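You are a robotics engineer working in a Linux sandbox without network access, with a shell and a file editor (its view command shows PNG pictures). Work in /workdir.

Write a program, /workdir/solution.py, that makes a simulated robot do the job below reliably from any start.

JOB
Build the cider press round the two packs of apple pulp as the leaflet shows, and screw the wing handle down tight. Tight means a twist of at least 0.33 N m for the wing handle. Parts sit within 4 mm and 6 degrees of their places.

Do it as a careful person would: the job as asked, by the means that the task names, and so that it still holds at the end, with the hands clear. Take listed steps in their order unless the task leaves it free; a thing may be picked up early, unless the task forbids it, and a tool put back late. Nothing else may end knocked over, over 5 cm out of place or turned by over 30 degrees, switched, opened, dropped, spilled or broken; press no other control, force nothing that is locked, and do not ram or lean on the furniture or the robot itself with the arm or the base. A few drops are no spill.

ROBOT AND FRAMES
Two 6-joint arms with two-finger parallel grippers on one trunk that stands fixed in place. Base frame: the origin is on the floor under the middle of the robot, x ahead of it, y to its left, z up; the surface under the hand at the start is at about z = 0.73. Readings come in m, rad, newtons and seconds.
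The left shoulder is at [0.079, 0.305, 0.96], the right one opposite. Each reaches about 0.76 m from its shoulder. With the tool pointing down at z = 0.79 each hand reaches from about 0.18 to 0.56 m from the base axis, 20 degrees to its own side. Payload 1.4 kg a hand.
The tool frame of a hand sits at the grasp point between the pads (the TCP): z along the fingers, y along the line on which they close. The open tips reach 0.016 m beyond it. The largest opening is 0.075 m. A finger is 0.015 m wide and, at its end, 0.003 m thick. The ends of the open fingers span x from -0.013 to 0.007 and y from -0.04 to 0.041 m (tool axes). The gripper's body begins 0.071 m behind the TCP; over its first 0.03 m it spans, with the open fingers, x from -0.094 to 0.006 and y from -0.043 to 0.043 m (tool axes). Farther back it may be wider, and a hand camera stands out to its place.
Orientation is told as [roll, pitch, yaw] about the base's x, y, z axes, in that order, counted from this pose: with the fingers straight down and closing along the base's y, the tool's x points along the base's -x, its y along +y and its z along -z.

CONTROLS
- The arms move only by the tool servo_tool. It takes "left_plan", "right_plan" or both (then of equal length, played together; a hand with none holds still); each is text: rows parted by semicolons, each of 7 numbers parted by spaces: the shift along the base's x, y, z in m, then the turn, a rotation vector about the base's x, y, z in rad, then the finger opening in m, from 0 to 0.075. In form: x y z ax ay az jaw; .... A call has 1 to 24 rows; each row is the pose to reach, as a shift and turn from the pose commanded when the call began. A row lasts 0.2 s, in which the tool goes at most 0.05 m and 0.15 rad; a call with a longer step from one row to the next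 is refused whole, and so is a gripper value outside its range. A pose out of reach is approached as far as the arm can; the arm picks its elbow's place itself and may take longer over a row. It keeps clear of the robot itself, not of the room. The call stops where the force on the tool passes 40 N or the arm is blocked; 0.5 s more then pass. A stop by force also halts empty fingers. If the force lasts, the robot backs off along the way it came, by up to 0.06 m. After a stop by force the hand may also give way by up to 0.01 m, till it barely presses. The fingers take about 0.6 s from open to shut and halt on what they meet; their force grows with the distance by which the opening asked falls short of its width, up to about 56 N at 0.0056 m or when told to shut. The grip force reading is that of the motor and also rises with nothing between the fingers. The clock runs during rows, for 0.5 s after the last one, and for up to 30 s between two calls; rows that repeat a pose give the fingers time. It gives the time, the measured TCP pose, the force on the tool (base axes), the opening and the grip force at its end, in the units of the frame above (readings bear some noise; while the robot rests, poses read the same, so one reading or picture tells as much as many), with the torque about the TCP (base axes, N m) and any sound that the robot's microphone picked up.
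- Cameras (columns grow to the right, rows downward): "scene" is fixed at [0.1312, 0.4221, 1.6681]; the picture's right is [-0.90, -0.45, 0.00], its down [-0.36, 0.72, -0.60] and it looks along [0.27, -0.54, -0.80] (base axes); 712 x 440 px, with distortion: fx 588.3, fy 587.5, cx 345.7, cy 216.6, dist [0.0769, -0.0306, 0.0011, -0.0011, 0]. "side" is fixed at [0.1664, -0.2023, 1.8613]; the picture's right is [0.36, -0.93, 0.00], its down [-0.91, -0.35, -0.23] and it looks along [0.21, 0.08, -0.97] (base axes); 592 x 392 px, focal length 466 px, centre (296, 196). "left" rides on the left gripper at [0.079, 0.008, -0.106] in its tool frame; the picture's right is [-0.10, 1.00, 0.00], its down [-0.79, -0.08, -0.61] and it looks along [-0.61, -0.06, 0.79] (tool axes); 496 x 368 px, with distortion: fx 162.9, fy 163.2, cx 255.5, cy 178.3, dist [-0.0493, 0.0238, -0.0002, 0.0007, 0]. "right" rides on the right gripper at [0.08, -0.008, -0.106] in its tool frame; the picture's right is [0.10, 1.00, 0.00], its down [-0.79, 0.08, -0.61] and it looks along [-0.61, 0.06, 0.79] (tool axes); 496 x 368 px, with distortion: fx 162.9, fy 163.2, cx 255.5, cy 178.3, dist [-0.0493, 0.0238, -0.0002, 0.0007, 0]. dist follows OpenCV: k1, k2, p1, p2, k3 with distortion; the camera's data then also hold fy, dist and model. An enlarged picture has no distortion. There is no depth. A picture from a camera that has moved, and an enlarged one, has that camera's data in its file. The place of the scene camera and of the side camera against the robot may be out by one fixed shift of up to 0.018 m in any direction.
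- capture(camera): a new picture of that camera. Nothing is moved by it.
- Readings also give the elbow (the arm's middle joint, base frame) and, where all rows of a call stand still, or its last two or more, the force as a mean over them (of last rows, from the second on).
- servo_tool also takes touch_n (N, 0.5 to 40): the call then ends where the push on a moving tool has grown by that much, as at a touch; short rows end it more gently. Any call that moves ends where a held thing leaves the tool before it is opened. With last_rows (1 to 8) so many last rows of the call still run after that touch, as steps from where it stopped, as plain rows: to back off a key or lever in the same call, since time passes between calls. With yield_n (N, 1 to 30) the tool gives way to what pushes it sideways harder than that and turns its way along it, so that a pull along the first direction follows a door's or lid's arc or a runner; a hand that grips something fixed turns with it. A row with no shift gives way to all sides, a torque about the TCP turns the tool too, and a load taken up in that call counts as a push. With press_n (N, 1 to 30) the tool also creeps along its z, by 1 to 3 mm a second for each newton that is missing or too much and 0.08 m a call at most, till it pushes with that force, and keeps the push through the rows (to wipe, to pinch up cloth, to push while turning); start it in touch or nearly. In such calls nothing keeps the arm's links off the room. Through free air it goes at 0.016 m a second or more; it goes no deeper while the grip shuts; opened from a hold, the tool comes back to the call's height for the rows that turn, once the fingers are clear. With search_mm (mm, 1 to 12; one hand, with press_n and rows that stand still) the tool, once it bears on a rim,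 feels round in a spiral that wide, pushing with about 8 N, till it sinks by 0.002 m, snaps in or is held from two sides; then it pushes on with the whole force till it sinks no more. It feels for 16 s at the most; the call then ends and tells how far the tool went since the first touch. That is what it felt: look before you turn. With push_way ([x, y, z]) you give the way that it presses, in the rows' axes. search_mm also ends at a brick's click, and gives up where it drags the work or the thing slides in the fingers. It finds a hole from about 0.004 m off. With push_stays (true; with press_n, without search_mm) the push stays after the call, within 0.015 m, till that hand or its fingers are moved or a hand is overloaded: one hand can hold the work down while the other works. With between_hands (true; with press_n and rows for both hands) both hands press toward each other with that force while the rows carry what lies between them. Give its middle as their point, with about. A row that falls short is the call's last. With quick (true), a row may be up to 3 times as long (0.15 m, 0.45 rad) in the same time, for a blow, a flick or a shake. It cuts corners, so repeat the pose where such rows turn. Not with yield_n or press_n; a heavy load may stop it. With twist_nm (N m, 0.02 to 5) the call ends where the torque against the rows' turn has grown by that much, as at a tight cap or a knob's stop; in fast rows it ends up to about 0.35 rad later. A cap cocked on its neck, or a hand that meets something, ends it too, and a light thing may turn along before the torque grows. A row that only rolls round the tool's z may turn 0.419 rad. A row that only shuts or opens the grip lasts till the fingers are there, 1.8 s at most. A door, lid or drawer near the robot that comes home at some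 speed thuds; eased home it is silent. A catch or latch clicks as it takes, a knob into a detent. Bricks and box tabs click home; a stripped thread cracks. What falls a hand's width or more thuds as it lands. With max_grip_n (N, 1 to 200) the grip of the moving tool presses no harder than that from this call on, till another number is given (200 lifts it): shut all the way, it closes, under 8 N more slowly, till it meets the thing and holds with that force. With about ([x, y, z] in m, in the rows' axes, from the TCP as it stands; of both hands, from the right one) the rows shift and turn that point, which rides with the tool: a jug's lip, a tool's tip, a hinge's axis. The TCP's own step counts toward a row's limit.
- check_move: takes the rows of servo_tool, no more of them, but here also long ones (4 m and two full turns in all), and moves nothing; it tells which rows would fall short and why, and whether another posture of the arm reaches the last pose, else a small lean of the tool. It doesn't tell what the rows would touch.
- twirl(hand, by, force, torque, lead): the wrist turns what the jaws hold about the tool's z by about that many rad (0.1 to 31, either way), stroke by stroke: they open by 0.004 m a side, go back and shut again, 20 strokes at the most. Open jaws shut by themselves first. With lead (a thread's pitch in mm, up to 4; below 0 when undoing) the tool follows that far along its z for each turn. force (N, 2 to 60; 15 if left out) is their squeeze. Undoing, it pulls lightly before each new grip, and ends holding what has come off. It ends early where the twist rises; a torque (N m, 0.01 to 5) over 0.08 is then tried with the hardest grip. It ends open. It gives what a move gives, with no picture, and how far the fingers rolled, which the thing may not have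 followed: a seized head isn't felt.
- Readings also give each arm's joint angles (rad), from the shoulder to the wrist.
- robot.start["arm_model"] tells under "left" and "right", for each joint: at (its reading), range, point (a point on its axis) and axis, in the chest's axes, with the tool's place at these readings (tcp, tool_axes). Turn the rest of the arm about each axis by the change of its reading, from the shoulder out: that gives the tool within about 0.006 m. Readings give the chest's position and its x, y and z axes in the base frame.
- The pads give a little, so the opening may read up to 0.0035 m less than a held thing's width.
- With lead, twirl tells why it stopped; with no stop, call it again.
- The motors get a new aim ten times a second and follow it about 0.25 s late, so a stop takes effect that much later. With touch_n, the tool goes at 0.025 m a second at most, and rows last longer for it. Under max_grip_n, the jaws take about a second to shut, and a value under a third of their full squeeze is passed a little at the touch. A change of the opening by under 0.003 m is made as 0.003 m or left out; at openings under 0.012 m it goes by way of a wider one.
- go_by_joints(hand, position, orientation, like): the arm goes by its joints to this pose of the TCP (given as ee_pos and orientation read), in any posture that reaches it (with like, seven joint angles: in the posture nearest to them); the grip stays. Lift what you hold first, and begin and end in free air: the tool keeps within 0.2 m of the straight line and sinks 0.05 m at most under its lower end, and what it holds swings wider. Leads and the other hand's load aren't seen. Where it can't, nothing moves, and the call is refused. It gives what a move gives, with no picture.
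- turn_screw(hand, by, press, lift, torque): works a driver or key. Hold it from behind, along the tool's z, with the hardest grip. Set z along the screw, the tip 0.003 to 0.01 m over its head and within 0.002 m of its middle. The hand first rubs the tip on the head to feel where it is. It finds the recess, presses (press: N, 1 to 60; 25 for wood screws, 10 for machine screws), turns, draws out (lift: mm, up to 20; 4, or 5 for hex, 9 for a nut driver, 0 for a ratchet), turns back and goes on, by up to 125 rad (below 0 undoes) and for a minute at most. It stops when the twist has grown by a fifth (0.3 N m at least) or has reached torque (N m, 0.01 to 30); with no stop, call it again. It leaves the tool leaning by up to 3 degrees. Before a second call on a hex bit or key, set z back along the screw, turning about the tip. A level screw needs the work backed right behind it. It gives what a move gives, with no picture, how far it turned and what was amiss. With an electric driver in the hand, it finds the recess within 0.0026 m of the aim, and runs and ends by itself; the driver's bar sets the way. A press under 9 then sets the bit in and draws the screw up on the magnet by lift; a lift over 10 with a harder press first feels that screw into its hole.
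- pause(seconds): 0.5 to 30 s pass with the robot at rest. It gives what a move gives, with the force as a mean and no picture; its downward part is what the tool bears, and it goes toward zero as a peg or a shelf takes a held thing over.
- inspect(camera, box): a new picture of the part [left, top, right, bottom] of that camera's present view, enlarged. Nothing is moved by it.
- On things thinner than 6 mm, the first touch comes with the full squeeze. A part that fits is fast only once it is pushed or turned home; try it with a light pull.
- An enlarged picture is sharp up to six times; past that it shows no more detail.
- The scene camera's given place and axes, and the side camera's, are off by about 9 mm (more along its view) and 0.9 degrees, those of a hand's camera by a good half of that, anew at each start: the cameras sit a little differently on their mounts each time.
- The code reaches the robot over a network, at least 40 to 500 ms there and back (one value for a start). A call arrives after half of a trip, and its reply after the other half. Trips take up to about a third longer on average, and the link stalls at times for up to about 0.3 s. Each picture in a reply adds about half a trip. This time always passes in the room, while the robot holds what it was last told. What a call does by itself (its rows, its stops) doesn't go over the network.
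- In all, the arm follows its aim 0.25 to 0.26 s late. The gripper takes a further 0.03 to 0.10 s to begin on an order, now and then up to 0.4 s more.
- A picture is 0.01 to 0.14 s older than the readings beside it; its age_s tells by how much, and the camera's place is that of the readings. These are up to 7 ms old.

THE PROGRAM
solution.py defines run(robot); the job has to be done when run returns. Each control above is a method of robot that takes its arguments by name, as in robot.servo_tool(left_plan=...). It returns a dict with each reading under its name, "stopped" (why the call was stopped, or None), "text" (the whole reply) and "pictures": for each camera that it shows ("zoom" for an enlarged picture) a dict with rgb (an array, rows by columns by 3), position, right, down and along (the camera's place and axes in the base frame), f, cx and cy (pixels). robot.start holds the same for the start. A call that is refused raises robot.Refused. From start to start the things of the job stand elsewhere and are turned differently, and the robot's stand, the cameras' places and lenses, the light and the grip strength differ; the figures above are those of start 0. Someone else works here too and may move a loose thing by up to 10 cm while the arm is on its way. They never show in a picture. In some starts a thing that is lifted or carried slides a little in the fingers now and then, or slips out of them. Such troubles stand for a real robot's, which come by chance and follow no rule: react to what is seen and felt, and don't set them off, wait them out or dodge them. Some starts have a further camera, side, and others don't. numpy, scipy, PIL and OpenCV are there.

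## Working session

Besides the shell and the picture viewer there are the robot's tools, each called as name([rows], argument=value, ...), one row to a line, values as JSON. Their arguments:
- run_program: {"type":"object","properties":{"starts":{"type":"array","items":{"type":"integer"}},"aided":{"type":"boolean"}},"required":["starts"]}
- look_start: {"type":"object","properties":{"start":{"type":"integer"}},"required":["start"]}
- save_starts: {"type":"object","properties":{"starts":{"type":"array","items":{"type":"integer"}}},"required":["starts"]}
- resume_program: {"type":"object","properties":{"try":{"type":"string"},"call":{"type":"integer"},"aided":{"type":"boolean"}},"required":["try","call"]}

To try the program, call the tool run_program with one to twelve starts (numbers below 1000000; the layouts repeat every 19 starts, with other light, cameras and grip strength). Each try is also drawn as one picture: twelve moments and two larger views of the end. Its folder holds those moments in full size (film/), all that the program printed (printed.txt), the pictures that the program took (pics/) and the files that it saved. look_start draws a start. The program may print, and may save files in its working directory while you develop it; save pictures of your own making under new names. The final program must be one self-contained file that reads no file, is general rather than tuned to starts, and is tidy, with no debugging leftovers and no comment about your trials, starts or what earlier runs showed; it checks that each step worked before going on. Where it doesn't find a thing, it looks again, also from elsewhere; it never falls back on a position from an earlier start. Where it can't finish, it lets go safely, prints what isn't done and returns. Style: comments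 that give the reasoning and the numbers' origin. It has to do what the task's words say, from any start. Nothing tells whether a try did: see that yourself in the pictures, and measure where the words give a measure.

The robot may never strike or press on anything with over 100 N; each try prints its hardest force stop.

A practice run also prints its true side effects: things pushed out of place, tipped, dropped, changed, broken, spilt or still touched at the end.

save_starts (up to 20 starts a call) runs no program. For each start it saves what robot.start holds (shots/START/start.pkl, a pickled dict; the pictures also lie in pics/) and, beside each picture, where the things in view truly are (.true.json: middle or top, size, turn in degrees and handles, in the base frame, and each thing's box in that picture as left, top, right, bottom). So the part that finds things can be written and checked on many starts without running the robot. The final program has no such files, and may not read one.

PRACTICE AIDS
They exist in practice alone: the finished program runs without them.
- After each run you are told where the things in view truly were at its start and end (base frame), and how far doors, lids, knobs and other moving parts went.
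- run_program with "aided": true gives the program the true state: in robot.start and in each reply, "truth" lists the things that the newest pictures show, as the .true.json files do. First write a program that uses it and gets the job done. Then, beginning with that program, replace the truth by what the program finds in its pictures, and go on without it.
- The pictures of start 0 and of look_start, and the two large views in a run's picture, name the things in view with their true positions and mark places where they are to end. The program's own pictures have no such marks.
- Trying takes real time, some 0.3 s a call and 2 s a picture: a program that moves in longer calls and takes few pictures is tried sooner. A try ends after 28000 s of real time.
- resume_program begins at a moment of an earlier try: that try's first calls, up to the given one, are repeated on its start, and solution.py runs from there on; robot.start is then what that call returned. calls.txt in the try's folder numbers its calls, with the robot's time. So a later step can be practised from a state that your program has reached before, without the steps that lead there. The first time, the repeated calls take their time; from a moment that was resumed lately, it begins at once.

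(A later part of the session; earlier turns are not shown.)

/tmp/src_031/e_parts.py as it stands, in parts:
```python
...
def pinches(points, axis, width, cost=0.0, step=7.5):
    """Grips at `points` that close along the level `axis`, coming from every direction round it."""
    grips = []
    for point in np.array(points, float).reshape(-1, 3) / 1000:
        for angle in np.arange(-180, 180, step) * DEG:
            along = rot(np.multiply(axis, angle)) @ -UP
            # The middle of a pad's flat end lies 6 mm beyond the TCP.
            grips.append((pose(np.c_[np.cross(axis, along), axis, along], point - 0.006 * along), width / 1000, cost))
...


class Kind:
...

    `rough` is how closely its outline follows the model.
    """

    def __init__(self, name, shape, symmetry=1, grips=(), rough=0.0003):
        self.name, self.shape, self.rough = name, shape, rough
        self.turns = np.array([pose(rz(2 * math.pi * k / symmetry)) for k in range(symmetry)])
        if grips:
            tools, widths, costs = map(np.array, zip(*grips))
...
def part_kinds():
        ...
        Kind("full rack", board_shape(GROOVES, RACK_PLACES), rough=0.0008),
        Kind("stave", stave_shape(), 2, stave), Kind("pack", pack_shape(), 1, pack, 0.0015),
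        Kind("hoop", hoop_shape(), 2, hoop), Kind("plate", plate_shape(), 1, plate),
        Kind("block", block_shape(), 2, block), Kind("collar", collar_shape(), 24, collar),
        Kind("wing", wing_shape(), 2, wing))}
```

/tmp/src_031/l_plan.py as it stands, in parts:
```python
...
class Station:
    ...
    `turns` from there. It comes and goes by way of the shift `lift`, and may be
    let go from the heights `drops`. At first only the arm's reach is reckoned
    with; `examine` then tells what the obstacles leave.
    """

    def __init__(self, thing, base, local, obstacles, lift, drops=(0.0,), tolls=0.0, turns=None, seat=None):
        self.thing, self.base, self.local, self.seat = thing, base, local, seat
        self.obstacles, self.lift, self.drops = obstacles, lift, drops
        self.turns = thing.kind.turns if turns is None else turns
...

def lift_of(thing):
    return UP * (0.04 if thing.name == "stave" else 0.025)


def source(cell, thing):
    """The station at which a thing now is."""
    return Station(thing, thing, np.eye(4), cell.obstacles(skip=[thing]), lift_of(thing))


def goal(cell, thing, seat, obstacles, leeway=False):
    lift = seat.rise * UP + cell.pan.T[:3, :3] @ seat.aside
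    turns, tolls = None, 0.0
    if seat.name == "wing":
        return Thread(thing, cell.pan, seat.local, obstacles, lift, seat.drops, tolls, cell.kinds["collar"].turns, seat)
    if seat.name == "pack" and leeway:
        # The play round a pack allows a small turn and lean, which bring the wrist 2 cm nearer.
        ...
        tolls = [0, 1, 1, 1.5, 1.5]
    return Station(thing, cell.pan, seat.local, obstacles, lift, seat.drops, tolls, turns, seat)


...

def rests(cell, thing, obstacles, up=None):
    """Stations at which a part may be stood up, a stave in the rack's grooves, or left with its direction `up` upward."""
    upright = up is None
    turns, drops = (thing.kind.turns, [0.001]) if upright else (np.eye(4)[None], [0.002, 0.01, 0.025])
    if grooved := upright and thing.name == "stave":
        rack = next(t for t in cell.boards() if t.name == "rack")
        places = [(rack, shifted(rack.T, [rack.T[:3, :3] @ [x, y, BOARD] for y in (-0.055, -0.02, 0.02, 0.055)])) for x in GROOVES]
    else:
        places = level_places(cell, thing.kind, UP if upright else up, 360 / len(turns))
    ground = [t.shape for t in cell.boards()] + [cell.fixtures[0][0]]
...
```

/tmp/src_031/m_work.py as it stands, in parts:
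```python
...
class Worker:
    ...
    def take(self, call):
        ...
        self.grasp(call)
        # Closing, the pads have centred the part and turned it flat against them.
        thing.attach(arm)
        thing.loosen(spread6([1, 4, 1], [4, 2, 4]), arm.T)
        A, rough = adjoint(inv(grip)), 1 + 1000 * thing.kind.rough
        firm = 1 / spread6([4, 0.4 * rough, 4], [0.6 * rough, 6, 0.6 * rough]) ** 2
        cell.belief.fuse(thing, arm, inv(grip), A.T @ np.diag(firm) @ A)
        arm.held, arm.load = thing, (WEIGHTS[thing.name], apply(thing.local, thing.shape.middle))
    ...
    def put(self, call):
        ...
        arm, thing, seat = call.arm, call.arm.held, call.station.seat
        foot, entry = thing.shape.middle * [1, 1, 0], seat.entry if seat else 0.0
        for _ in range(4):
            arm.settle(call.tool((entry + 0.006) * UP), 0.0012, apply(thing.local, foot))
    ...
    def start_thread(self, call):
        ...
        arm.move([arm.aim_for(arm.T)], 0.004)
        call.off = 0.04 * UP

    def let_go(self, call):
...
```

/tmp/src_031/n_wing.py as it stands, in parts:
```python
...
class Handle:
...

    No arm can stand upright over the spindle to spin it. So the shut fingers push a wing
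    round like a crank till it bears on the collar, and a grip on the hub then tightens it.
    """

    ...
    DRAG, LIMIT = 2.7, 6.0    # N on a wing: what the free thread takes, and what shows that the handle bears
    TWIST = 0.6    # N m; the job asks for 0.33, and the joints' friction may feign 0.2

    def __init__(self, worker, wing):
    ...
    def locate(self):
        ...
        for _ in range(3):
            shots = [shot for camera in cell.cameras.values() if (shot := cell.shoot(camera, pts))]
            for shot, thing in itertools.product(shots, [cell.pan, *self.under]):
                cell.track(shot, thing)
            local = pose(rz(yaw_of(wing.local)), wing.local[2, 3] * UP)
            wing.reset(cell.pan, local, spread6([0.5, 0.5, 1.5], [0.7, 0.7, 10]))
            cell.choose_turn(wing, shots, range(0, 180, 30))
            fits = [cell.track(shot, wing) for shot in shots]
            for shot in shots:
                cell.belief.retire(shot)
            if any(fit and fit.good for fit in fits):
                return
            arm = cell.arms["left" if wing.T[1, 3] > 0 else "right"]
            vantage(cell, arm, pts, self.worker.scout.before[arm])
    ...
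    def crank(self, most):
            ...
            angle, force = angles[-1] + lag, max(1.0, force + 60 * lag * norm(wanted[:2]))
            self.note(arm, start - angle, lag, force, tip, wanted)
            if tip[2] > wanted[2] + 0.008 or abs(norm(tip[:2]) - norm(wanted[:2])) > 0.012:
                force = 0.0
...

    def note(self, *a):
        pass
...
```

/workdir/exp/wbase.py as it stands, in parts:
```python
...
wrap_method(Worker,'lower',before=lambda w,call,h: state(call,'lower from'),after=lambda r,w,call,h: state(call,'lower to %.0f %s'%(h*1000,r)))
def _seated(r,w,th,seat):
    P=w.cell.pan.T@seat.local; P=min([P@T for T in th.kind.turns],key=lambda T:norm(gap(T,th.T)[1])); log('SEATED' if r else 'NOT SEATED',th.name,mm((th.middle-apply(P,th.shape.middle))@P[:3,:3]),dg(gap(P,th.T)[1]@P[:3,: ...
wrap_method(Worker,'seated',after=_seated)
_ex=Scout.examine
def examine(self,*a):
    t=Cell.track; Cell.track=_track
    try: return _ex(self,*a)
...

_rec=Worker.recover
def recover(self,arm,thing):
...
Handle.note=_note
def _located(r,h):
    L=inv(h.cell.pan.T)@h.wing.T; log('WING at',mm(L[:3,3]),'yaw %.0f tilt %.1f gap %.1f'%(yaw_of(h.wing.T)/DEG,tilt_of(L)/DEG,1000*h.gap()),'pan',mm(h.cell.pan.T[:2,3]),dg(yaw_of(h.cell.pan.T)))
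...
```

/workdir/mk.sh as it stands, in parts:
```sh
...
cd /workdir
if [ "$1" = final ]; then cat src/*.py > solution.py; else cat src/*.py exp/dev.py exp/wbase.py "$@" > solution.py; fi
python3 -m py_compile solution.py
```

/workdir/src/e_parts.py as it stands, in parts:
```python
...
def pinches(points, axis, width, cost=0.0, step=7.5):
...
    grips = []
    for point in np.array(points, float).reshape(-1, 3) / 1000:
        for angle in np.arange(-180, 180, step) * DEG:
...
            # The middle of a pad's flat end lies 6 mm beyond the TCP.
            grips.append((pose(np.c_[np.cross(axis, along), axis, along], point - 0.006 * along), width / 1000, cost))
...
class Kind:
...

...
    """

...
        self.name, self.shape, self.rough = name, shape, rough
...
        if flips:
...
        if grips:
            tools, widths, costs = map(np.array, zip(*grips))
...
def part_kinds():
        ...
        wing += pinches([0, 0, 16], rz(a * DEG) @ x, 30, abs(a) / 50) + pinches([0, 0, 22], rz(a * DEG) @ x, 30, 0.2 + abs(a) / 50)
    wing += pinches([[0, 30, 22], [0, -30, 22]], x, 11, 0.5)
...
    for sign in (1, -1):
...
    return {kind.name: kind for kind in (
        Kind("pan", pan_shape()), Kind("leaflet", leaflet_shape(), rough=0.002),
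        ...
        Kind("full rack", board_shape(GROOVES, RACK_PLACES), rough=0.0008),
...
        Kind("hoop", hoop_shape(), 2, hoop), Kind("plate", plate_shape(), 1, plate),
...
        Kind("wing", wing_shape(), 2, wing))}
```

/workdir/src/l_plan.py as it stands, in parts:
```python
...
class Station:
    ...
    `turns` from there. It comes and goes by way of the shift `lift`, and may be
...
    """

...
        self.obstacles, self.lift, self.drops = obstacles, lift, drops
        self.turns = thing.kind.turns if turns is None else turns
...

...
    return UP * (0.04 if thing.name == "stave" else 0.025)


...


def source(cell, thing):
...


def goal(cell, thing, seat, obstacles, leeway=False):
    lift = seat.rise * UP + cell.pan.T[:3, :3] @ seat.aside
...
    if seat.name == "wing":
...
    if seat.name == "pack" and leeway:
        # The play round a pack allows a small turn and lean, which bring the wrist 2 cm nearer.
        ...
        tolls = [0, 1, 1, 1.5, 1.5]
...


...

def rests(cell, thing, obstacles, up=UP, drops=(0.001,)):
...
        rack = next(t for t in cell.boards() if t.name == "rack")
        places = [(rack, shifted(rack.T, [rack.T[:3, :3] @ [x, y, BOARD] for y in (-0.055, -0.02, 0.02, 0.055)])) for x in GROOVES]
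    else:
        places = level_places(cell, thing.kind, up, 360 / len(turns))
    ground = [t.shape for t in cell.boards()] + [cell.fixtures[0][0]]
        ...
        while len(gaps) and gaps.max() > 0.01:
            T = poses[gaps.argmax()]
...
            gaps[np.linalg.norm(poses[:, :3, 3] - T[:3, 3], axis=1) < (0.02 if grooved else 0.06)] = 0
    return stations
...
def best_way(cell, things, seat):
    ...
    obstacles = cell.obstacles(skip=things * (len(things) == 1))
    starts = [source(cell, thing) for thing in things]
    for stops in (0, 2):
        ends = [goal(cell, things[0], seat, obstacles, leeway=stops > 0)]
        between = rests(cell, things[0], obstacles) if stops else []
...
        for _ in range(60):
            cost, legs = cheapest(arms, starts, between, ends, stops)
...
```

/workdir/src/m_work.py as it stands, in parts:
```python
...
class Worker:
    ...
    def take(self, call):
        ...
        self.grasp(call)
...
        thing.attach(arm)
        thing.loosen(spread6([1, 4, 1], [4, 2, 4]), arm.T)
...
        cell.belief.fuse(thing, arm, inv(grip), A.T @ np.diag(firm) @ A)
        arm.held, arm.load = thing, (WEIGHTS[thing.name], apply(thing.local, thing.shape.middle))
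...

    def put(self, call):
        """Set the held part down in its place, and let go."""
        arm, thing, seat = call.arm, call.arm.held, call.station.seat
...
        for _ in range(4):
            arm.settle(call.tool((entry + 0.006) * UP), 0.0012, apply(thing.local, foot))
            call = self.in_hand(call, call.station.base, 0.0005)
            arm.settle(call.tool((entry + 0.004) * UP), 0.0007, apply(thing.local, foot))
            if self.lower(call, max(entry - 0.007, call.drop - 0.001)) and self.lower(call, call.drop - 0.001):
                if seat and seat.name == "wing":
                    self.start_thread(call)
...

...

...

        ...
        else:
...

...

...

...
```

```bash
cd /workdir && cp -r src /tmp/src_031 && python3 - <<'EOF'
import re
def sub(path,old,new):
    s=open(path).read(); assert s.count(old)==1,(path,s.count(old),old[:60]); open(path,'w').write(s.replace(old,new))
P='src/e_parts.py'
sub(P,'''    """Grips at `points` that close along the level `axis`, coming from every direction round it."""
    grips = []
    for point in np.array(points, float).reshape(-1, 3) / 1000:
        for angle in np.arange(-180, 180, step) * DEG:
            along = rot(np.multiply(axis, angle)) @ -UP
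''','''    """Grips at `points` that close along `axis`, which is level or upright, coming from every direction round it."""
    grips = []
    for point in np.array(points, float).reshape(-1, 3) / 1000:
        for angle in np.arange(-180, 180, step) * DEG:
            along = rot(np.multiply(axis, angle)) @ ([1, 0, 0] if axis[2] else -UP)
''')
sub(P,'''    `rough` is how closely its outline follows the model.
    """

    def __init__(self, name, shape, symmetry=1, grips=(), rough=0.0003):
        self.name, self.shape, self.rough = name, shape, rough
        self.turns = np.array([pose(rz(2 * math.pi * k / symmetry)) for k in range(symmetry)])
''','''    `rough` is how closely its outline follows the model, and `flips` tells if it is the same upside down.
    """

    def __init__(self, name, shape, symmetry=1, grips=(), rough=0.0003, flips=False):
        self.name, self.shape, self.rough = name, shape, rough
        self.turns = self.alike = np.array([pose(rz(2 * math.pi * k / symmetry)) for k in range(symmetry)])
        if flips:
            self.alike = np.vstack([self.turns, self.turns @ turned(np.eye(4), [math.pi, 0, 0], shape.middle * UP)])
''')
sub(P,'''    wing += pinches([[0, 30, 22], [0, -30, 22]], x, 11, 0.5)
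''','''    wing += pinches([[0, 30, 22], [0, -30, 22]], x, 11, 0.5)
    # The rest are for parts that have fallen over. What lies flat leaves room only for the very fingertips.
    stave += pinches([[side, 0, z] for side in (-9, -6, 6, 9) for z in (95, 70)], y, 42, 1.2, 15)
    for sign in (1, -1):
        block += pinches([[side, up, 12] for side in (-24, 24) for up in (-8, 8)], sign * UP, 24, 1.2, 15)
        collar += pinches([[0, 17, 7], [0, -17, 7]], sign * UP, 14, 1.2, 15)
        wing += pinches([[up, side, 21.5] for side in (-32, 32) for up in (-3, 3)], sign * UP, 17, 1.2)
        # On its round side a pack leaves room under its edge only, so the tips take it aslant to the flat side.
        for slant, side in itertools.product((22, 30), (1, -1)):
            across = rz(side * slant * DEG) @ x
            middle = [39.5, side * 27.6, 0] - 15.65 / across[0] * across + 10 * side * np.cross(UP, across)
            pack += pinches([middle + z * UP for z in (60, 74)], sign * across, 31.3 / across[0] + 1, slant / 15)
''')
sub(P,'''        Kind("stave", stave_shape(), 2, stave), Kind("pack", pack_shape(), 1, pack, 0.0015),
        Kind("hoop", hoop_shape(), 2, hoop), Kind("plate", plate_shape(), 1, plate),
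        Kind("block", block_shape(), 2, block), Kind("collar", collar_shape(), 24, collar),
''','''        Kind("stave", stave_shape(), 2, stave, flips=True), Kind("pack", pack_shape(), 1, pack, 0.0015, flips=True),
        Kind("hoop", hoop_shape(), 2, hoop), Kind("plate", plate_shape(), 1, plate),
        Kind("block", block_shape(), 2, block, flips=True), Kind("collar", collar_shape(), 24, collar, flips=True),
''')
P='src/l_plan.py'
sub(P,'''    let go from the heights `drops`. At first only the arm's reach is reckoned
    with; `examine` then tells what the obstacles leave.
    """

    def __init__(self, thing, base, local, obstacles, lift, drops=(0.0,), tolls=0.0, turns=None, seat=None):
        self.thing, self.base, self.local, self.seat = thing, base, local, seat
''','''    let go from the heights `drops`; at the height `entry` it meets what guides it. At
    first only the arm's reach is reckoned with; `examine` then tells what the obstacles leave.
    """

    def __init__(self, thing, base, local, obstacles, lift, drops=(0.0,), tolls=0.0, turns=None, entry=0.0, seat=None):
        self.thing, self.base, self.local, self.entry, self.seat = thing, base, local, entry, seat
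''')
sub(P,'''def lift_of(thing):
    return UP * (0.04 if thing.name == "stave" else 0.025)


def source(cell, thing):
    """The station at which a thing now is."""
    return Station(thing, thing, np.eye(4), cell.obstacles(skip=[thing]), lift_of(thing))
''','''def lift_of(cell, thing, T):
    """The shift that frees a part at the pose T: from the ground, from a groove or slot, or from the spindle."""
    place = apply(inv(cell.pan.T), T[:3, 3])
    if thing.name in ("hoop", "block", "collar", "wing") and norm(place[:2]) < 0.05:
        return UP * max(0.025, SPINDLE_TOP + 0.014 - place[2])
    return UP * (0.04 if thing.name == "stave" else 0.025)


def fallen(thing):
    return tilt_of(thing.T) > 35 * DEG


def source(cell, thing):
    """The station at which a thing now is; of one that has fallen over, either end may come out on top."""
    turns = thing.kind.alike if fallen(thing) else None
    return Station(thing, thing, np.eye(4), cell.obstacles(skip=[thing]), lift_of(cell, thing, thing.T), turns=turns)
''')
sub(P,'''    turns, tolls = None, 0.0
    if seat.name == "wing":
        return Thread(thing, cell.pan, seat.local, obstacles, lift, seat.drops, tolls, cell.kinds["collar"].turns, seat)
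''','''    sort, turns, tolls = Station, None, 0.0
    if seat.name == "wing":
        sort, turns = Thread, cell.kinds["collar"].turns
''')
sub(P,'''    return Station(thing, cell.pan, seat.local, obstacles, lift, seat.drops, tolls, turns, seat)
''','''    return sort(thing, cell.pan, seat.local, obstacles, lift, seat.drops, tolls, turns, seat.entry, seat)
''')
sub(P,'''def rests(cell, thing, obstacles, up=None):
    """Stations at which a part may be stood up, a stave in the rack's grooves, or left with its direction `up` upward."""
    upright = up is None
    turns, drops = (thing.kind.turns, [0.001]) if upright else (np.eye(4)[None], [0.002, 0.01, 0.025])
    if grooved := upright and thing.name == "stave":
''','''def rests(cell, thing, obstacles, up=UP, drops=(0.001,)):
    """Stations at which a part may be left with its direction `up` upward; staves stand only in the rack's grooves."""
    turns = thing.kind.alike[up @ thing.kind.alike[:, :3, :3] @ up > 0.999]
    if grooved := up is UP and thing.name == "stave":
''')
sub(P,"level_places(cell, thing.kind, UP if upright else up, 360 / len(turns))","level_places(cell, thing.kind, up, 360 / len(turns))")
sub(P,'''            T = poses[gaps.argmax()]
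            stations.append(Station(thing, base, inv(base.T) @ T, obstacles, lift_of(thing), drops, 1.2, turns))
''','''            T = poses[gaps.argmax()]
            lift = lift_of(cell, thing, T)
            stations.append(Station(thing, base, inv(base.T) @ T, obstacles, lift, drops, 1.2, turns, RAIL_H * grooved))
''')
sub(P,'''    starts = [source(cell, thing) for thing in things]
    for stops in (0, 2):
        ends = [goal(cell, things[0], seat, obstacles, leeway=stops > 0)]
        between = rests(cell, things[0], obstacles) if stops else []
''','''    starts = [source(cell, thing) for thing in things]
    for stops in (0, 2):
        ends = [goal(cell, things[0], seat, obstacles, leeway=stops > 0)]
        between = rests(cell, things[0], obstacles) if stops else []
        if stops and len(things) == 1 and fallen(things[0]):
            # It may first have to be laid down again, turned another way.
            up = things[0].T[2, :3]
            between += rests(cell, things[0], obstacles, np.sign(up) * (np.abs(up) == np.abs(up).max()), (0.002, 0.007))
''')
P='src/m_work.py'
sub(P,'''        A, rough = adjoint(inv(grip)), 1 + 1000 * thing.kind.rough
        firm = 1 / spread6([4, 0.4 * rough, 4], [0.6 * rough, 6, 0.6 * rough]) ** 2
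''','''        A, rough, aslant = adjoint(inv(grip)), 1 + 1000 * thing.kind.rough, np.abs(grip[:3, 1]).max() < 0.99
        firm = 1 / spread6([4, 0.4 * rough, 4], np.array([0.6 * rough, 6, 0.6 * rough]) + 4 * aslant) ** 2
''')
sub(P,"# Closing, the pads have centred the part and turned it flat against them.","# Closing, the pads have centred the part and turned it flat against them, unless they meet it aslant.")
sub(P,'''        foot, entry = thing.shape.middle * [1, 1, 0], seat.entry if seat else 0.0
''','''        foot, entry = thing.shape.middle * [1, 1, 0], call.station.entry
''')
sub(P,'''        call.off = 0.04 * UP
''','''        call.off = stroke[-1, :3, :3] @ stroke[0, :3, :3].T @ call.off
''')
EOF
grep -n "def set_down" -A75 src/m_work.py | head -5; ONLY="pack" timeout 500 python3 /tmp/p2.py 0 7; ONLY="wing" timeout 500 python3 /tmp/p2.py 15 17
```

```text
171:    def set_down(self, arm):
172-        """Get rid of the held part at a free place: upright if the grip allows, else just as it is held."""
173-        cell, thing = self.cell, arm.held
174-        for up in (None, thing.T[2, :3]):
175-            calls = [station.as_held(arm) for station in rests(cell, thing, cell.obstacles(), up)]
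===== 0 [ 0.53 -0.23]
pack 0 18s r w37 z60: [0.32 0.1 ] e29 o22 d0 c0.3 > [ 0.54 -0.19] e44 o6 d1 c2.8
pack 180 23s r w37 z74: [ 0.3  -0.12] e21 o6 d0 c1.1 > [ 0.32 -0.28] e45 o22 d1 c1.3 || r w38 z84: [ 0.33 -0.29] e82 o22 d0 c0.0 > [ 0.5  -0.25] e82 o12 d1 c0.6
total 41s
===== 7 [0.48 0.14]
pack 0 3s l w38 z84: [0.36 0.5 ] e83 o22 d0 c0.0 > [0.51 0.16] e82 o22 d1 c0.6
pack 180 28s r w37 z74: [0.29 0.29] e26 o12 d0 c0.2 > [0.36 0.01] e45 o22 d1 c1.5 || l w37 z84: [0.35 0.02] e89 o22 d0 c0.0 > [0.46 0.11] e89 o12 d5 c0.8
total 30s
===== 15 [0.44 0.15]
wing 0 15s r w17 z21: [ 0.23 -0.13] e62 o12 d0 c0.3 > [0.42 0.12] e0 o22 d0 c0.1
total 15s
===== 17 [ 0.46 -0.06]
wing 0 16s l w17 z21: [ 0.27 -0.32] e42 o22 d0 c0.5 > [ 0.49 -0.06] e0 o12 d0 c1.7
total 16s
```

```bash
cd /workdir && mv src/m_tip.py src/l_tip.py && cat > src/l_tip.py <<'EOF'


# --------------------------------------------------- a pack on its flat side
def on_flat_side(thing):
    return thing.name == "pack" and thing.T[2, 0] > 0.8


class Righting:
    """A way to stand up a pack that lies on its flat side, where it is too wide to grip and no finger gets under it.

    The shut fingers bear on one end. A first push takes the pack up to a board's edge and swings it round
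    the corner that touches, till it is square to the edge. A second one tips it over the edge onto the board.
    `edge` is a frame on the board's upper edge with x pointing inward; `end` is the pack's z at the end that leads.
    """

    HEIGHT = 0.028    # of the fingertip over the flat side; the higher, the less it relies on friction
    # N toward the pivot, which gives the friction (a board slides at about 4), and along the way (half the weight).
    PRESS, DRAG = 3.5, 1.5

    def __init__(self, pack, board, edge, end):
        self.pack, self.board, self.edge = pack, board, edge
        self.spot = np.array([PACK_FLAT + self.HEIGHT, 0, PACK_H - end])
        self.heading = pack.T[:3, :3] @ unit([0, 0, end - self.spot[2]])
        ahead, aside, _ = self.heading @ edge[:3, :3]
        self.skew = math.atan2(aside, ahead)
        corners = apply(pack.T, [[PACK_FLAT + BOARD, side * 0.045, end] for side in (1, -1)])
        depths = apply(inv(edge), corners)[:, 0]
        self.run = -depths.max() / max(ahead, 0.1)
        corner = corners[depths.argmax()] + self.run * self.heading
        up_to = shifted(pack.T, np.outer(np.linspace(0, 1, 4), self.run * self.heading))
        round_to = [turned(up_to[-1], -a * UP, corner) for a in np.linspace(0, self.skew, 7)]
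        over = [turned(round_to[-1], a * DEG * edge[:3, 1], edge[:3, 3]) for a in range(0, 91, 6)]
        self.course = np.array([*up_to, *round_to, *over])
        self.square = abs(self.skew) < 4 * DEG and self.run < 0.005
        # The pack's poses in the push that is due, and the point about which it turns.
        self.poses = self.course[11:] if self.square else self.course[:11]
        self.pivot = apply(over[0], [PACK_FLAT + BOARD, 0, end]) if self.square else corner

    def tip(self, R):
        """The foremost place on the end of the shut fingers, for a tool that is turned as R."""
        return np.r_[np.clip(4 * self.heading @ R, -1, 1)[:2] * [0.005, 0.003], 0.016]

    def tools(self, R):
        """The tool's poses: before the push, all through it, and after it."""
        tools = shifted(pose(R, -R @ self.tip(R)), apply(self.poses, self.spot[None])[:, 0])
        outward = (self.poses[[0, -1], :3, 2]) * (1 if self.spot[2] else -1)
        return np.array([shifted(tools[0], 0.012 * outward[0]), *tools, shifted(tools[-1], 0.02 * outward[1])])

    def forces(self):
        spots = apply(self.poses, self.spot[None])[:, 0]
        # Once the pack is over its pivot, its weight no longer holds it back.
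        drags = self.DRAG * np.cos(np.linspace(0, math.pi / 2, len(spots)) * self.square)
        return [self.PRESS * unit(self.pivot - spot) + drag * unit(along)
                for spot, along, drag in zip(spots, np.gradient(spots, axis=0), drags)]


def best_righting(cell, pack):
    """The best way to stand a pack up at any edge of a board, with the arm and the turn of its tool."""
    obstacles, choices = cell.obstacles(skip=[pack]), []
    for board, side, end in itertools.product(cell.boards(), range(4), (0, PACK_H)):
        facing = rz(side * math.pi / 2)
        half_depth, half_length, _ = np.abs(board.shape.high @ facing)
        way = Righting(pack, board, board.T @ pose(facing, facing @ [-half_depth, 0, BOARD]), end)
        along = apply(inv(way.edge) @ way.course[-1], pack.shape.middle)[1]
        if (abs(way.skew) > 60 * DEG or not -0.015 < way.run < 0.1 or abs(along) > half_length - 0.02
                or room([(pack.shape, shifted(way.course, 0.01 * UP))], obstacles, 0.002).min() < -0.003):
            continue
        for arm, lean, aside, roll in itertools.product(cell.arms.values(), (0, 12, 25, 40), (0, -15, 15, -30, 30), range(0, 360, 15)):
            R = rz(yaw_of(way.edge) + way.skew / 2) @ ry(-lean * DEG) @ rx(aside * DEG) @ rz(roll * DEG) @ TOOL_DOWN
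            tools = way.tools(R)
            q, reserve = arm.solve(np.vstack([tools, shifted(tools[:1], 0.03 * UP)]))
            if reserve.min() > 0.1 and room(hand_bodies(tools[1:2], np.zeros(1)), [(pack.shape, pack.T)], 0.002)[0] > -0.002:
                cost = tightness(arm.room(q[::2], 0, obstacles, 0.008).min()) + 2 * max(0, 1 - reserve.min() / 0.5) ** 2
                choices.append((cost + abs(way.skew) + 20 * way.run + (abs(aside) + abs(lean - 25)) / 150, way, arm, R))
    cost, *best = min(choices, key=lambda choice: choice[0], default=[np.inf])
    if cost == np.inf:
        raise Trouble("a pack lies on its flat side where it can't be stood up")
    return best
EOF
python3 - <<'EOF'
def sub(path,old,new):
    s=open(path).read(); assert s.count(old)==1,(path,s.count(old),old[:60]); open(path,'w').write(s.replace(old,new))
P='src/m_work.py'
s=open(P).read()
a=s.index("    def seated(self, thing, seat):")
s=s[:a]+'''    def seated(self, thing, seat):
        """Whether a part is within the 4 mm and 6 degrees that the job allows, less what the cameras may be out."""
        place = self.cell.pan.T @ seat.local
        if seat.name in ("collar", "wing"):
            turn = tilt_of(thing.T)
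        else:
            turn = min(norm(gap(place @ T, thing.T)[1]) for T in thing.kind.turns)
        return norm(thing.middle - apply(place, thing.shape.middle)) < 0.0038 and turn < 5 * DEG

    def set_down(self, arm):
        """Get rid of the held part at a free place: upright if the grip allows, else just as it is held."""
        cell, thing = self.cell, arm.held
        for up, drops in ((UP, (0.001, 0.005)), (thing.T[2, :3], (0.002, 0.01, 0.025))):
            calls = [station.as_held(arm) for station in rests(cell, thing, cell.obstacles(), up, drops)]
            for call in sorted(filter(None, calls), key=lambda call: call.cost)[:3]:
                with contextlib.suppress(Trouble):
                    if arm.held and self.holds(arm):
                        travel(cell, arm, call.tool(call.station.lift))
                        self.put(call, careful=False)
            if not (arm.held and self.holds(arm)):
                return
        # With no way to a free place, it is left on whatever is right below.
        q, reserve = arm.solve(tools := shifted(arm.T, np.outer(np.arange(0, -0.3, -0.003), UP)))
        free = (reserve > 0.02) & (arm.room(q, arm.opening, cell.obstacles(arm), 0.002, (thing.shape, thing.local)) > 0.001)
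        with contextlib.suppress(Trouble):
            arm.line(tools[np.cumprod(free[1:]).sum()], 0.008)
        arm.fingers(arm.opening + 0.012)

    def withdraw(self, arm):
        """Raise the hand over all that may stand on the table."""
        up = max(0.04, TABLE_Z + 0.16 - arm.T[2, 3])
        for back in (0, 0.04, 0.08, 0.12, -0.04):
            with contextlib.suppress(Trouble):
                return travel(self.cell, arm, shifted(arm.T, [-back, 0, up]))

    def whereabouts(self, thing):
        """Look at a part that has been let go, and search for it if it isn't there; returns the part."""
        cell = self.cell
        # The pan stands loose, and may have been nudged.
        cell.pan.loosen(spread6([0.3, 0.3, 0], [0, 0, 0.15]))
        if self.shows(thing, cell.pan, thing.shape.middle, 0.0007, wider=True):
            return thing
        # It may be anywhere within 10 cm and more, so the hands keep over that ground.
        spot = np.r_[thing.middle[:2], TABLE_Z]
        cell.forget(thing)
        cell.fixtures.append((box_shape(-0.14, 0.14, -0.14, 0.14, 0, 0.12, step=0.1), pose(None, spot)))
        try:
            return self.scout.find([thing.name], spot)[0]
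        finally:
            del cell.fixtures[-1]

    def recover(self, arm, thing):
        """After a mishap, empty the hand and draw it away."""
        if arm.held and self.holds(arm):
            self.set_down(arm)
        arm.release()
        self.withdraw(arm)
        thing.loosen(spread6(1.5, 1.5))

    def move_on(self, things, seat):
        """Take one of the things a leg on its way to a seat; returns it."""
        first, second = plan(self.cell, things, seat)
        arm, thing, ends = first.arm, first.station.thing, [first.postures(), second.postures()]
        try:
            self.make_room(arm, np.vstack([*ends, np.linspace(ends[0][1], ends[1][1], 6)]), apply(second.T, thing.shape.corners))
            self.take(first)
            self.put(self.carry(second))
        except Trouble:
            thing.kind.mistrust(first.grip)
            self.recover(arm, thing)
        return thing

    def stand_up(self, pack):
        """Give a pack on its flat side the next of the pushes that stand it up; returns it."""
        cell = self.cell
        way, arm, R = best_righting(cell, pack)
        tools, board = way.tools(R), way.board
        try:
            self.make_room(arm, arm.solve(tools)[0], apply(pack.T, pack.shape.corners))
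            self.set_fingers(arm, 0)
            travel(cell, arm, shifted(tools[0], 0.03 * UP))
            if not self.shows(pack, arm, way.spot, 0.002) or norm(pack.middle - apply(way.course[0], pack.shape.middle)) > 0.004:
                return pack
            arm.settle(tools[0], 0.002)
            pack.reset(None, way.poses[-1], spread6(3, 3))
            arm.move([arm.aim_for(T, force, way.tip(R)) for T, force in zip(tools[1:], way.forces())], 0.004)
            arm.line(tools[-1], 0.008)
        except Trouble:
            pack.loosen(spread6(3, 3))
        self.withdraw(arm)
        # The board is loose, and may have slid a little with all that stands on it.
        for thing in set(cell.things) - {pack, board}:
            if (np.abs(apply(inv(board.T), thing.middle)) < board.shape.high)[:2].all():
                thing.attach(board)
        board.loosen(spread6([3, 3, 0], [0, 0, 1]))
        cell.measure(board, cell.pan, board.shape.middle, 0.002)
        return pack

    def fill(self, seat):
        """Bring a part to a seat, by as many legs and tries as it takes; returns the part."""
        things = [t for t in self.cell.things if t.name == seat.name and not t.fitted]
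        for _ in range(10):
            handy = [t for t in things if not on_flat_side(t)]
            thing = self.whereabouts(self.move_on(handy, seat) if handy else self.stand_up(things[0]))
            if self.seated(thing, seat):
                thing.fitted = True
                thing.attach(self.cell.pan)
                return thing
            things = [thing]
        raise Trouble(f"a {seat.name} could not be fitted")
'''
open(P,'w').write(s)
sub(P,'''    def put(self, call):
        """Set the held part down in its place, and let go."""
        arm, thing, seat = call.arm, call.arm.held, call.station.seat
        foot, entry = thing.shape.middle * [1, 1, 0], call.station.entry
        for _ in range(4):
            arm.settle(call.tool((entry + 0.006) * UP), 0.0012, apply(thing.local, foot))
            call = self.in_hand(call, call.station.base, 0.0005)
            arm.settle(call.tool((entry + 0.004) * UP), 0.0007, apply(thing.local, foot))
            if self.lower(call, max(entry - 0.007, call.drop - 0.001)) and self.lower(call, call.drop - 0.001):
                if seat and seat.name == "wing":
                    self.start_thread(call)
                return self.let_go(call)
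            arm.line(call.tool((entry + 0.008) * UP), 0.008)
        raise Trouble(f"the {thing.name} won't go home")
''','''    def put(self, call, careful=True):
        """Set the held part down in its place, and let go; with care, only as long as it shows in the fingers."""
        arm, thing, seat = call.arm, call.arm.held, call.station.seat
        foot, entry = thing.shape.middle * [1, 1, 0], max(call.station.entry, call.drop)
        for _ in range(4):
            arm.settle(call.tool((entry + 0.006) * UP), 0.0012, apply(thing.local, foot))
            with contextlib.suppress(*[Trouble] * (not careful)):
                call = self.in_hand(call, call.station.base, 0.0005 if call.station.entry else 0.0015)
            arm.settle(call.tool((entry + 0.004) * UP), 0.0007, apply(thing.local, foot))
            if self.lower(call, max(entry - 0.007, call.drop - 0.001)) and self.lower(call, call.drop - 0.001):
                if seat and seat.name == "wing":
                    self.start_thread(call)
                return self.let_go(call)
            arm.line(call.tool((entry + 0.008) * UP), 0.008)
        raise Trouble(f"the {thing.name} won't go home")
''')
EOF
grep -n "fitted\|seated" src/*.py | cut -c1-150
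```

```text
src/e_parts.py:3:# of the parts. Each part's frame has z up as it is fitted in the press, with its
src/i_cell.py:5:        self.kind, self.fitted = kind, False
src/l_plan.py:299:    stave = next(t for t in cell.things if t.name == "stave" and not t.fitted)
src/m_work.py:158:    def seated(self, thing, seat):
src/m_work.py:258:        things = [t for t in self.cell.things if t.name == seat.name and not t.fitted]
src/m_work.py:262:            if self.seated(thing, seat):
src/m_work.py:263:                thing.fitted = True
src/m_work.py:267:        raise Trouble(f"a {seat.name} could not be fitted")
```

```bash
cd /workdir && python3 - <<'EOF'
def sub(path,old,new):
    s=open(path).read(); assert s.count(old)==1,(path,s.count(old),old[:60]); open(path,'w').write(s.replace(old,new))
sub('src/m_work.py','''        for thing in set(cell.things) - {pack, board}:
            if (np.abs(apply(inv(board.T), thing.middle)) < board.shape.high)[:2].all():
''','''        for thing in cell.things:
            if thing not in (pack, board) and (np.abs(apply(inv(board.T), thing.middle)) < board.shape.high)[:2].all():
''')
P='src/n_wing.py'
sub(P,'''    No arm can stand upright over the spindle to spin it. So the shut fingers push a wing
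    round like a crank till it bears on the collar, and a grip on the hub then tightens it.
''','''    No arm can stand upright over the spindle to spin it. So the shut fingers push a wing round
    like a crank till it bears on the collar, and then push it near its end with a known force.
''')
sub(P,'''    TWIST = 0.6    # N m; the job asks for 0.33, and the joints' friction may feign 0.2
''','''    # 15 N at 0.04 m make 0.6 N m. With 3 N lost in the joints and the touch 4 mm farther in it is still 0.43, for 0.33 asked.
    LEVER, FORCE = 0.04, 15
''')
sub(P,'''            shots = [shot for camera in cell.cameras.values() if (shot := cell.shoot(camera, pts))]
            for shot, thing in itertools.product(shots, [cell.pan, *self.under]):
                cell.track(shot, thing)
            local = pose(rz(yaw_of(wing.local)), wing.local[2, 3] * UP)
            wing.reset(cell.pan, local, spread6([0.5, 0.5, 1.5], [0.7, 0.7, 10]))
            cell.choose_turn(wing, shots, range(0, 180, 30))
            fits = [cell.track(shot, wing) for shot in shots]
            for shot in shots:
                cell.belief.retire(shot)
            if any(fit and fit.good for fit in fits):
                return
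''','''            with cell.all_views(pts, [cell.pan, *self.under]) as shots:
                local = pose(rz(yaw_of(wing.local)), wing.local[2, 3] * UP)
                wing.reset(cell.pan, local, spread6([0.5, 0.5, 1.5], [0.7, 0.7, 10]))
                cell.choose_turn(wing, shots, range(0, 180, 30))
                fits = cell.reconcile(wing, shots)
            if support(fits) > 0.4:
                return
''')
sub(P,'''            self.note(arm, start - angle, lag, force, tip, wanted)
''','')
s=open(P).read(); a=s.index("    def note(self")
s=s[:a]+'''    def choose_push(self):
        """The arm and the tool's pose for pushing a wing, the place on the fingers that bears on it, and that wing's frame.

        The frame has x along the wing, so that the push goes along -y. The narrower the touch, the surer is
        its lever, and the nearer to the fingertips, the less it tends to ride up.
        """
        cell, choices = self.cell, []
        pts = np.vstack([finger.edges[finger.edges[:, 2] > -0.01, :3] for finger in FINGERS.values()])
        for arm, half, tilt, roll in itertools.product(cell.arms.values(), (90, 270), range(8, 60, 8), range(-90, 91, 15)):
            frame = pose(rz(yaw_of(self.wing.T) + half * DEG), self.wing.T[:3, 3])
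            out = frame[:3, 3] - arm.foot[:3, 3]
            R = rz(math.atan2(out[1], out[0])) @ ry(-tilt * DEG) @ rz(roll * DEG) @ TOOL_DOWN
            # The fingertips go 13 mm below the top of the wing, which is 11 mm thick and has rounded edges.
            along, ahead, above = ((pts - 0.016 * UP) @ R.T @ frame[:3, :3]).T
            lead = (above < 0.011) & (ahead < ahead[above < 0.011].min() + 0.002)
            point = pts[lead].mean(0)
            tool = pose(R, apply(frame, [self.LEVER, 0.0055, WING_H - 0.013 + above[lead].mean()]) - R @ point)
            q, reserve = arm.solve(shifted(tool, np.array([[0, 0.015, 0.03], [0, 0.015, 0], [0, -0.015, 0]]) @ frame[:3, :3].T))
            if (reserve.min() > 0.1 and arm.room(q, 0, cell.obstacles(skip=[self.wing]), 0.005).min() > 0.002
                    and arm.room(q[:2], 0, [(self.wing.shape, self.wing.T)], 0.005).min() > 0.003):
                cost = 100 * np.ptp(along[lead]) + 50 * abs(above[lead].mean() - 0.003) + 8 * max(0, 0.45 - reserve.min())
                choices.append((cost, arm, tool, point, frame))
        if not choices:
            raise Trouble("no arm can push the wing handle")
        return min(choices, key=lambda choice: choice[0])[1:]

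    def tighten(self):
        """Push a wing ever harder, following it as it yields; returns whether it has stood the full force."""
        cell, wing = self.cell, self.wing
        arm, tool, point, frame = self.choose_push()
        before = shifted(tool, 0.015 * frame[:3, 1])
        self.worker.make_room(arm, arm.solve(shifted(before, [0 * UP, 0.03 * UP]))[0], apply(wing.T, wing.shape.corners))
        self.worker.set_fingers(arm, 0)
        travel(cell, arm, shifted(before, 0.03 * UP))
        arm.settle(before, 0.002)
        arm.line(tool, 0.008)
        arm.trim, steer, tight, angle = np.zeros(6), np.zeros(3), False, 0.0
        touch = apply(inv(frame) @ tool, point)
        for force in range(2, self.FORCE + 4):
            now = frame @ pose(rz(-angle))
            # Pressing down as well keeps the fingers on the wing, and the pan on its feet.
            push = now[:3, :3] @ (force * np.array([0, -1, -0.3]) + steer)
            arm.move([arm.aim_for(shifted(tool, apply(now, touch) - apply(frame, touch)), push, point)], 0.012)
            astray, behind, above = apply(inv(now) @ arm.T, point) - touch
            # A seated handle yields a degree for each newton; 8 mm is twelve.
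            if max(abs(astray), -behind, above) > 0.008:
                break
            angle -= behind / self.LEVER
            steer -= 120 * np.array([astray, 0, above])
            if tight := force >= self.FORCE and arm.force @ now[:3, 1] > self.FORCE - 4:
                break
        arm.move([arm.aim_for(arm.T)], 0.012)
        arm.line(shifted(arm.T, 0.008 * now[:3, 1]), 0.008)
        arm.line(shifted(arm.T, 0.04 * UP))
        wing.local = screwed(wing.local, np.zeros(3), [angle])[0]
        return tight

    def screw_down(self):
        stopped = tight = False
        for _ in range(14):
            self.locate()
            if stopped and self.gap() < 0.0015:
                if tight:
                    return
                stopped = tight = self.tighten()
            else:
                stopped, tight = self.crank(min(self.gap() / PITCH + 0.6, 2.2) * 2 * math.pi), False
        raise Trouble("the wing handle won't come tight")
'''
open(P,'w').write(s)
P='exp/wbase.py'
s=open(P).read()
a=s.index("def _seated("); b=s.index("_ex=Scout.examine")
s=s[:a]+'''def _seated(r,w,th,seat):
    P=w.cell.pan.T@seat.local; P=min([P@T for T in th.kind.turns],key=lambda T:norm(gap(T,th.T)[1]))
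    if norm(P[:3,3]-th.T[:3,3])<0.05: log('SEATED' if r else 'NOT SEATED',th.name,mm((th.middle-apply(P,th.shape.middle))@P[:3,:3]),dg(gap(P,th.T)[1]@P[:3,:3]),'t',REC.last['time_s'])
    else: log('NOT SEATED, rests at',np.round(th.middle,3),'up',np.round(th.T[2,:3],2))
wrap_method(Worker,'seated',after=_seated)
'''+s[b:]
a=s.index("_rec=Worker.recover"); b=s.index("def _located")
s=s[:a]+'''wrap_method(Worker,'recover',before=lambda w,arm,thing: log('TROUBLE',str(sys.exc_info()[1])[:90],'held',bool(arm.held),'gap',mm(arm.opening),'at',np.round(thing.middle,3),'t',REC.last['time_s']))
_where=Worker.whereabouts
def whereabouts(self,thing):
    was=thing.middle; r=_where(self,thing)
    if r is not thing or norm(r.middle-was)>0.006: log('TROUBLE over:','same' if r is thing else 'found anew','moved',mm(r.middle-was),'up',np.round(r.T[2,:3],2))
    return r
Worker.whereabouts=whereabouts
_br=best_righting
def best_righting(cell,pack):
    way,arm,R=r=_br(cell,pack); log('PLAN righting',arm.hand,'skew',dg(way.skew),'run',mm(way.run),way.square,np.round(R[:,2],2)); return r
_WATCH=[]
def _moved(r,arm,*a):
    if _WATCH:
        tip=apply(arm.T,Handle.TIP)-_WATCH[0].wing.T[:3,3]; a=math.atan2(tip[1],tip[0])
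        log('wing push at %.0f r %.1f z %.1f'%(a/DEG,1000*norm(tip[:2]),1000*tip[2]),'F',np.round(arm.force@rz(a),1))
wrap_method(Arm,'move',after=_moved)
for _n in ('crank','tighten'): wrap_method(Handle,_n,before=lambda h,*a:_WATCH.append(h),after=lambda r,h,*a:_WATCH.clear())
wrap_method(Handle,'choose_push',after=lambda r,h: log('WING push',r[0].hand,np.round(r[1][:3,2],2),np.round(r[1][:3,0],2),'point',mm(r[2]),'dir',np.round(-r[3][:2,1],2)))
'''+s[b:]
open(P,'w').write(s)
EOF
./mk.sh exp/w1.py && echo built
```

```text
built
```

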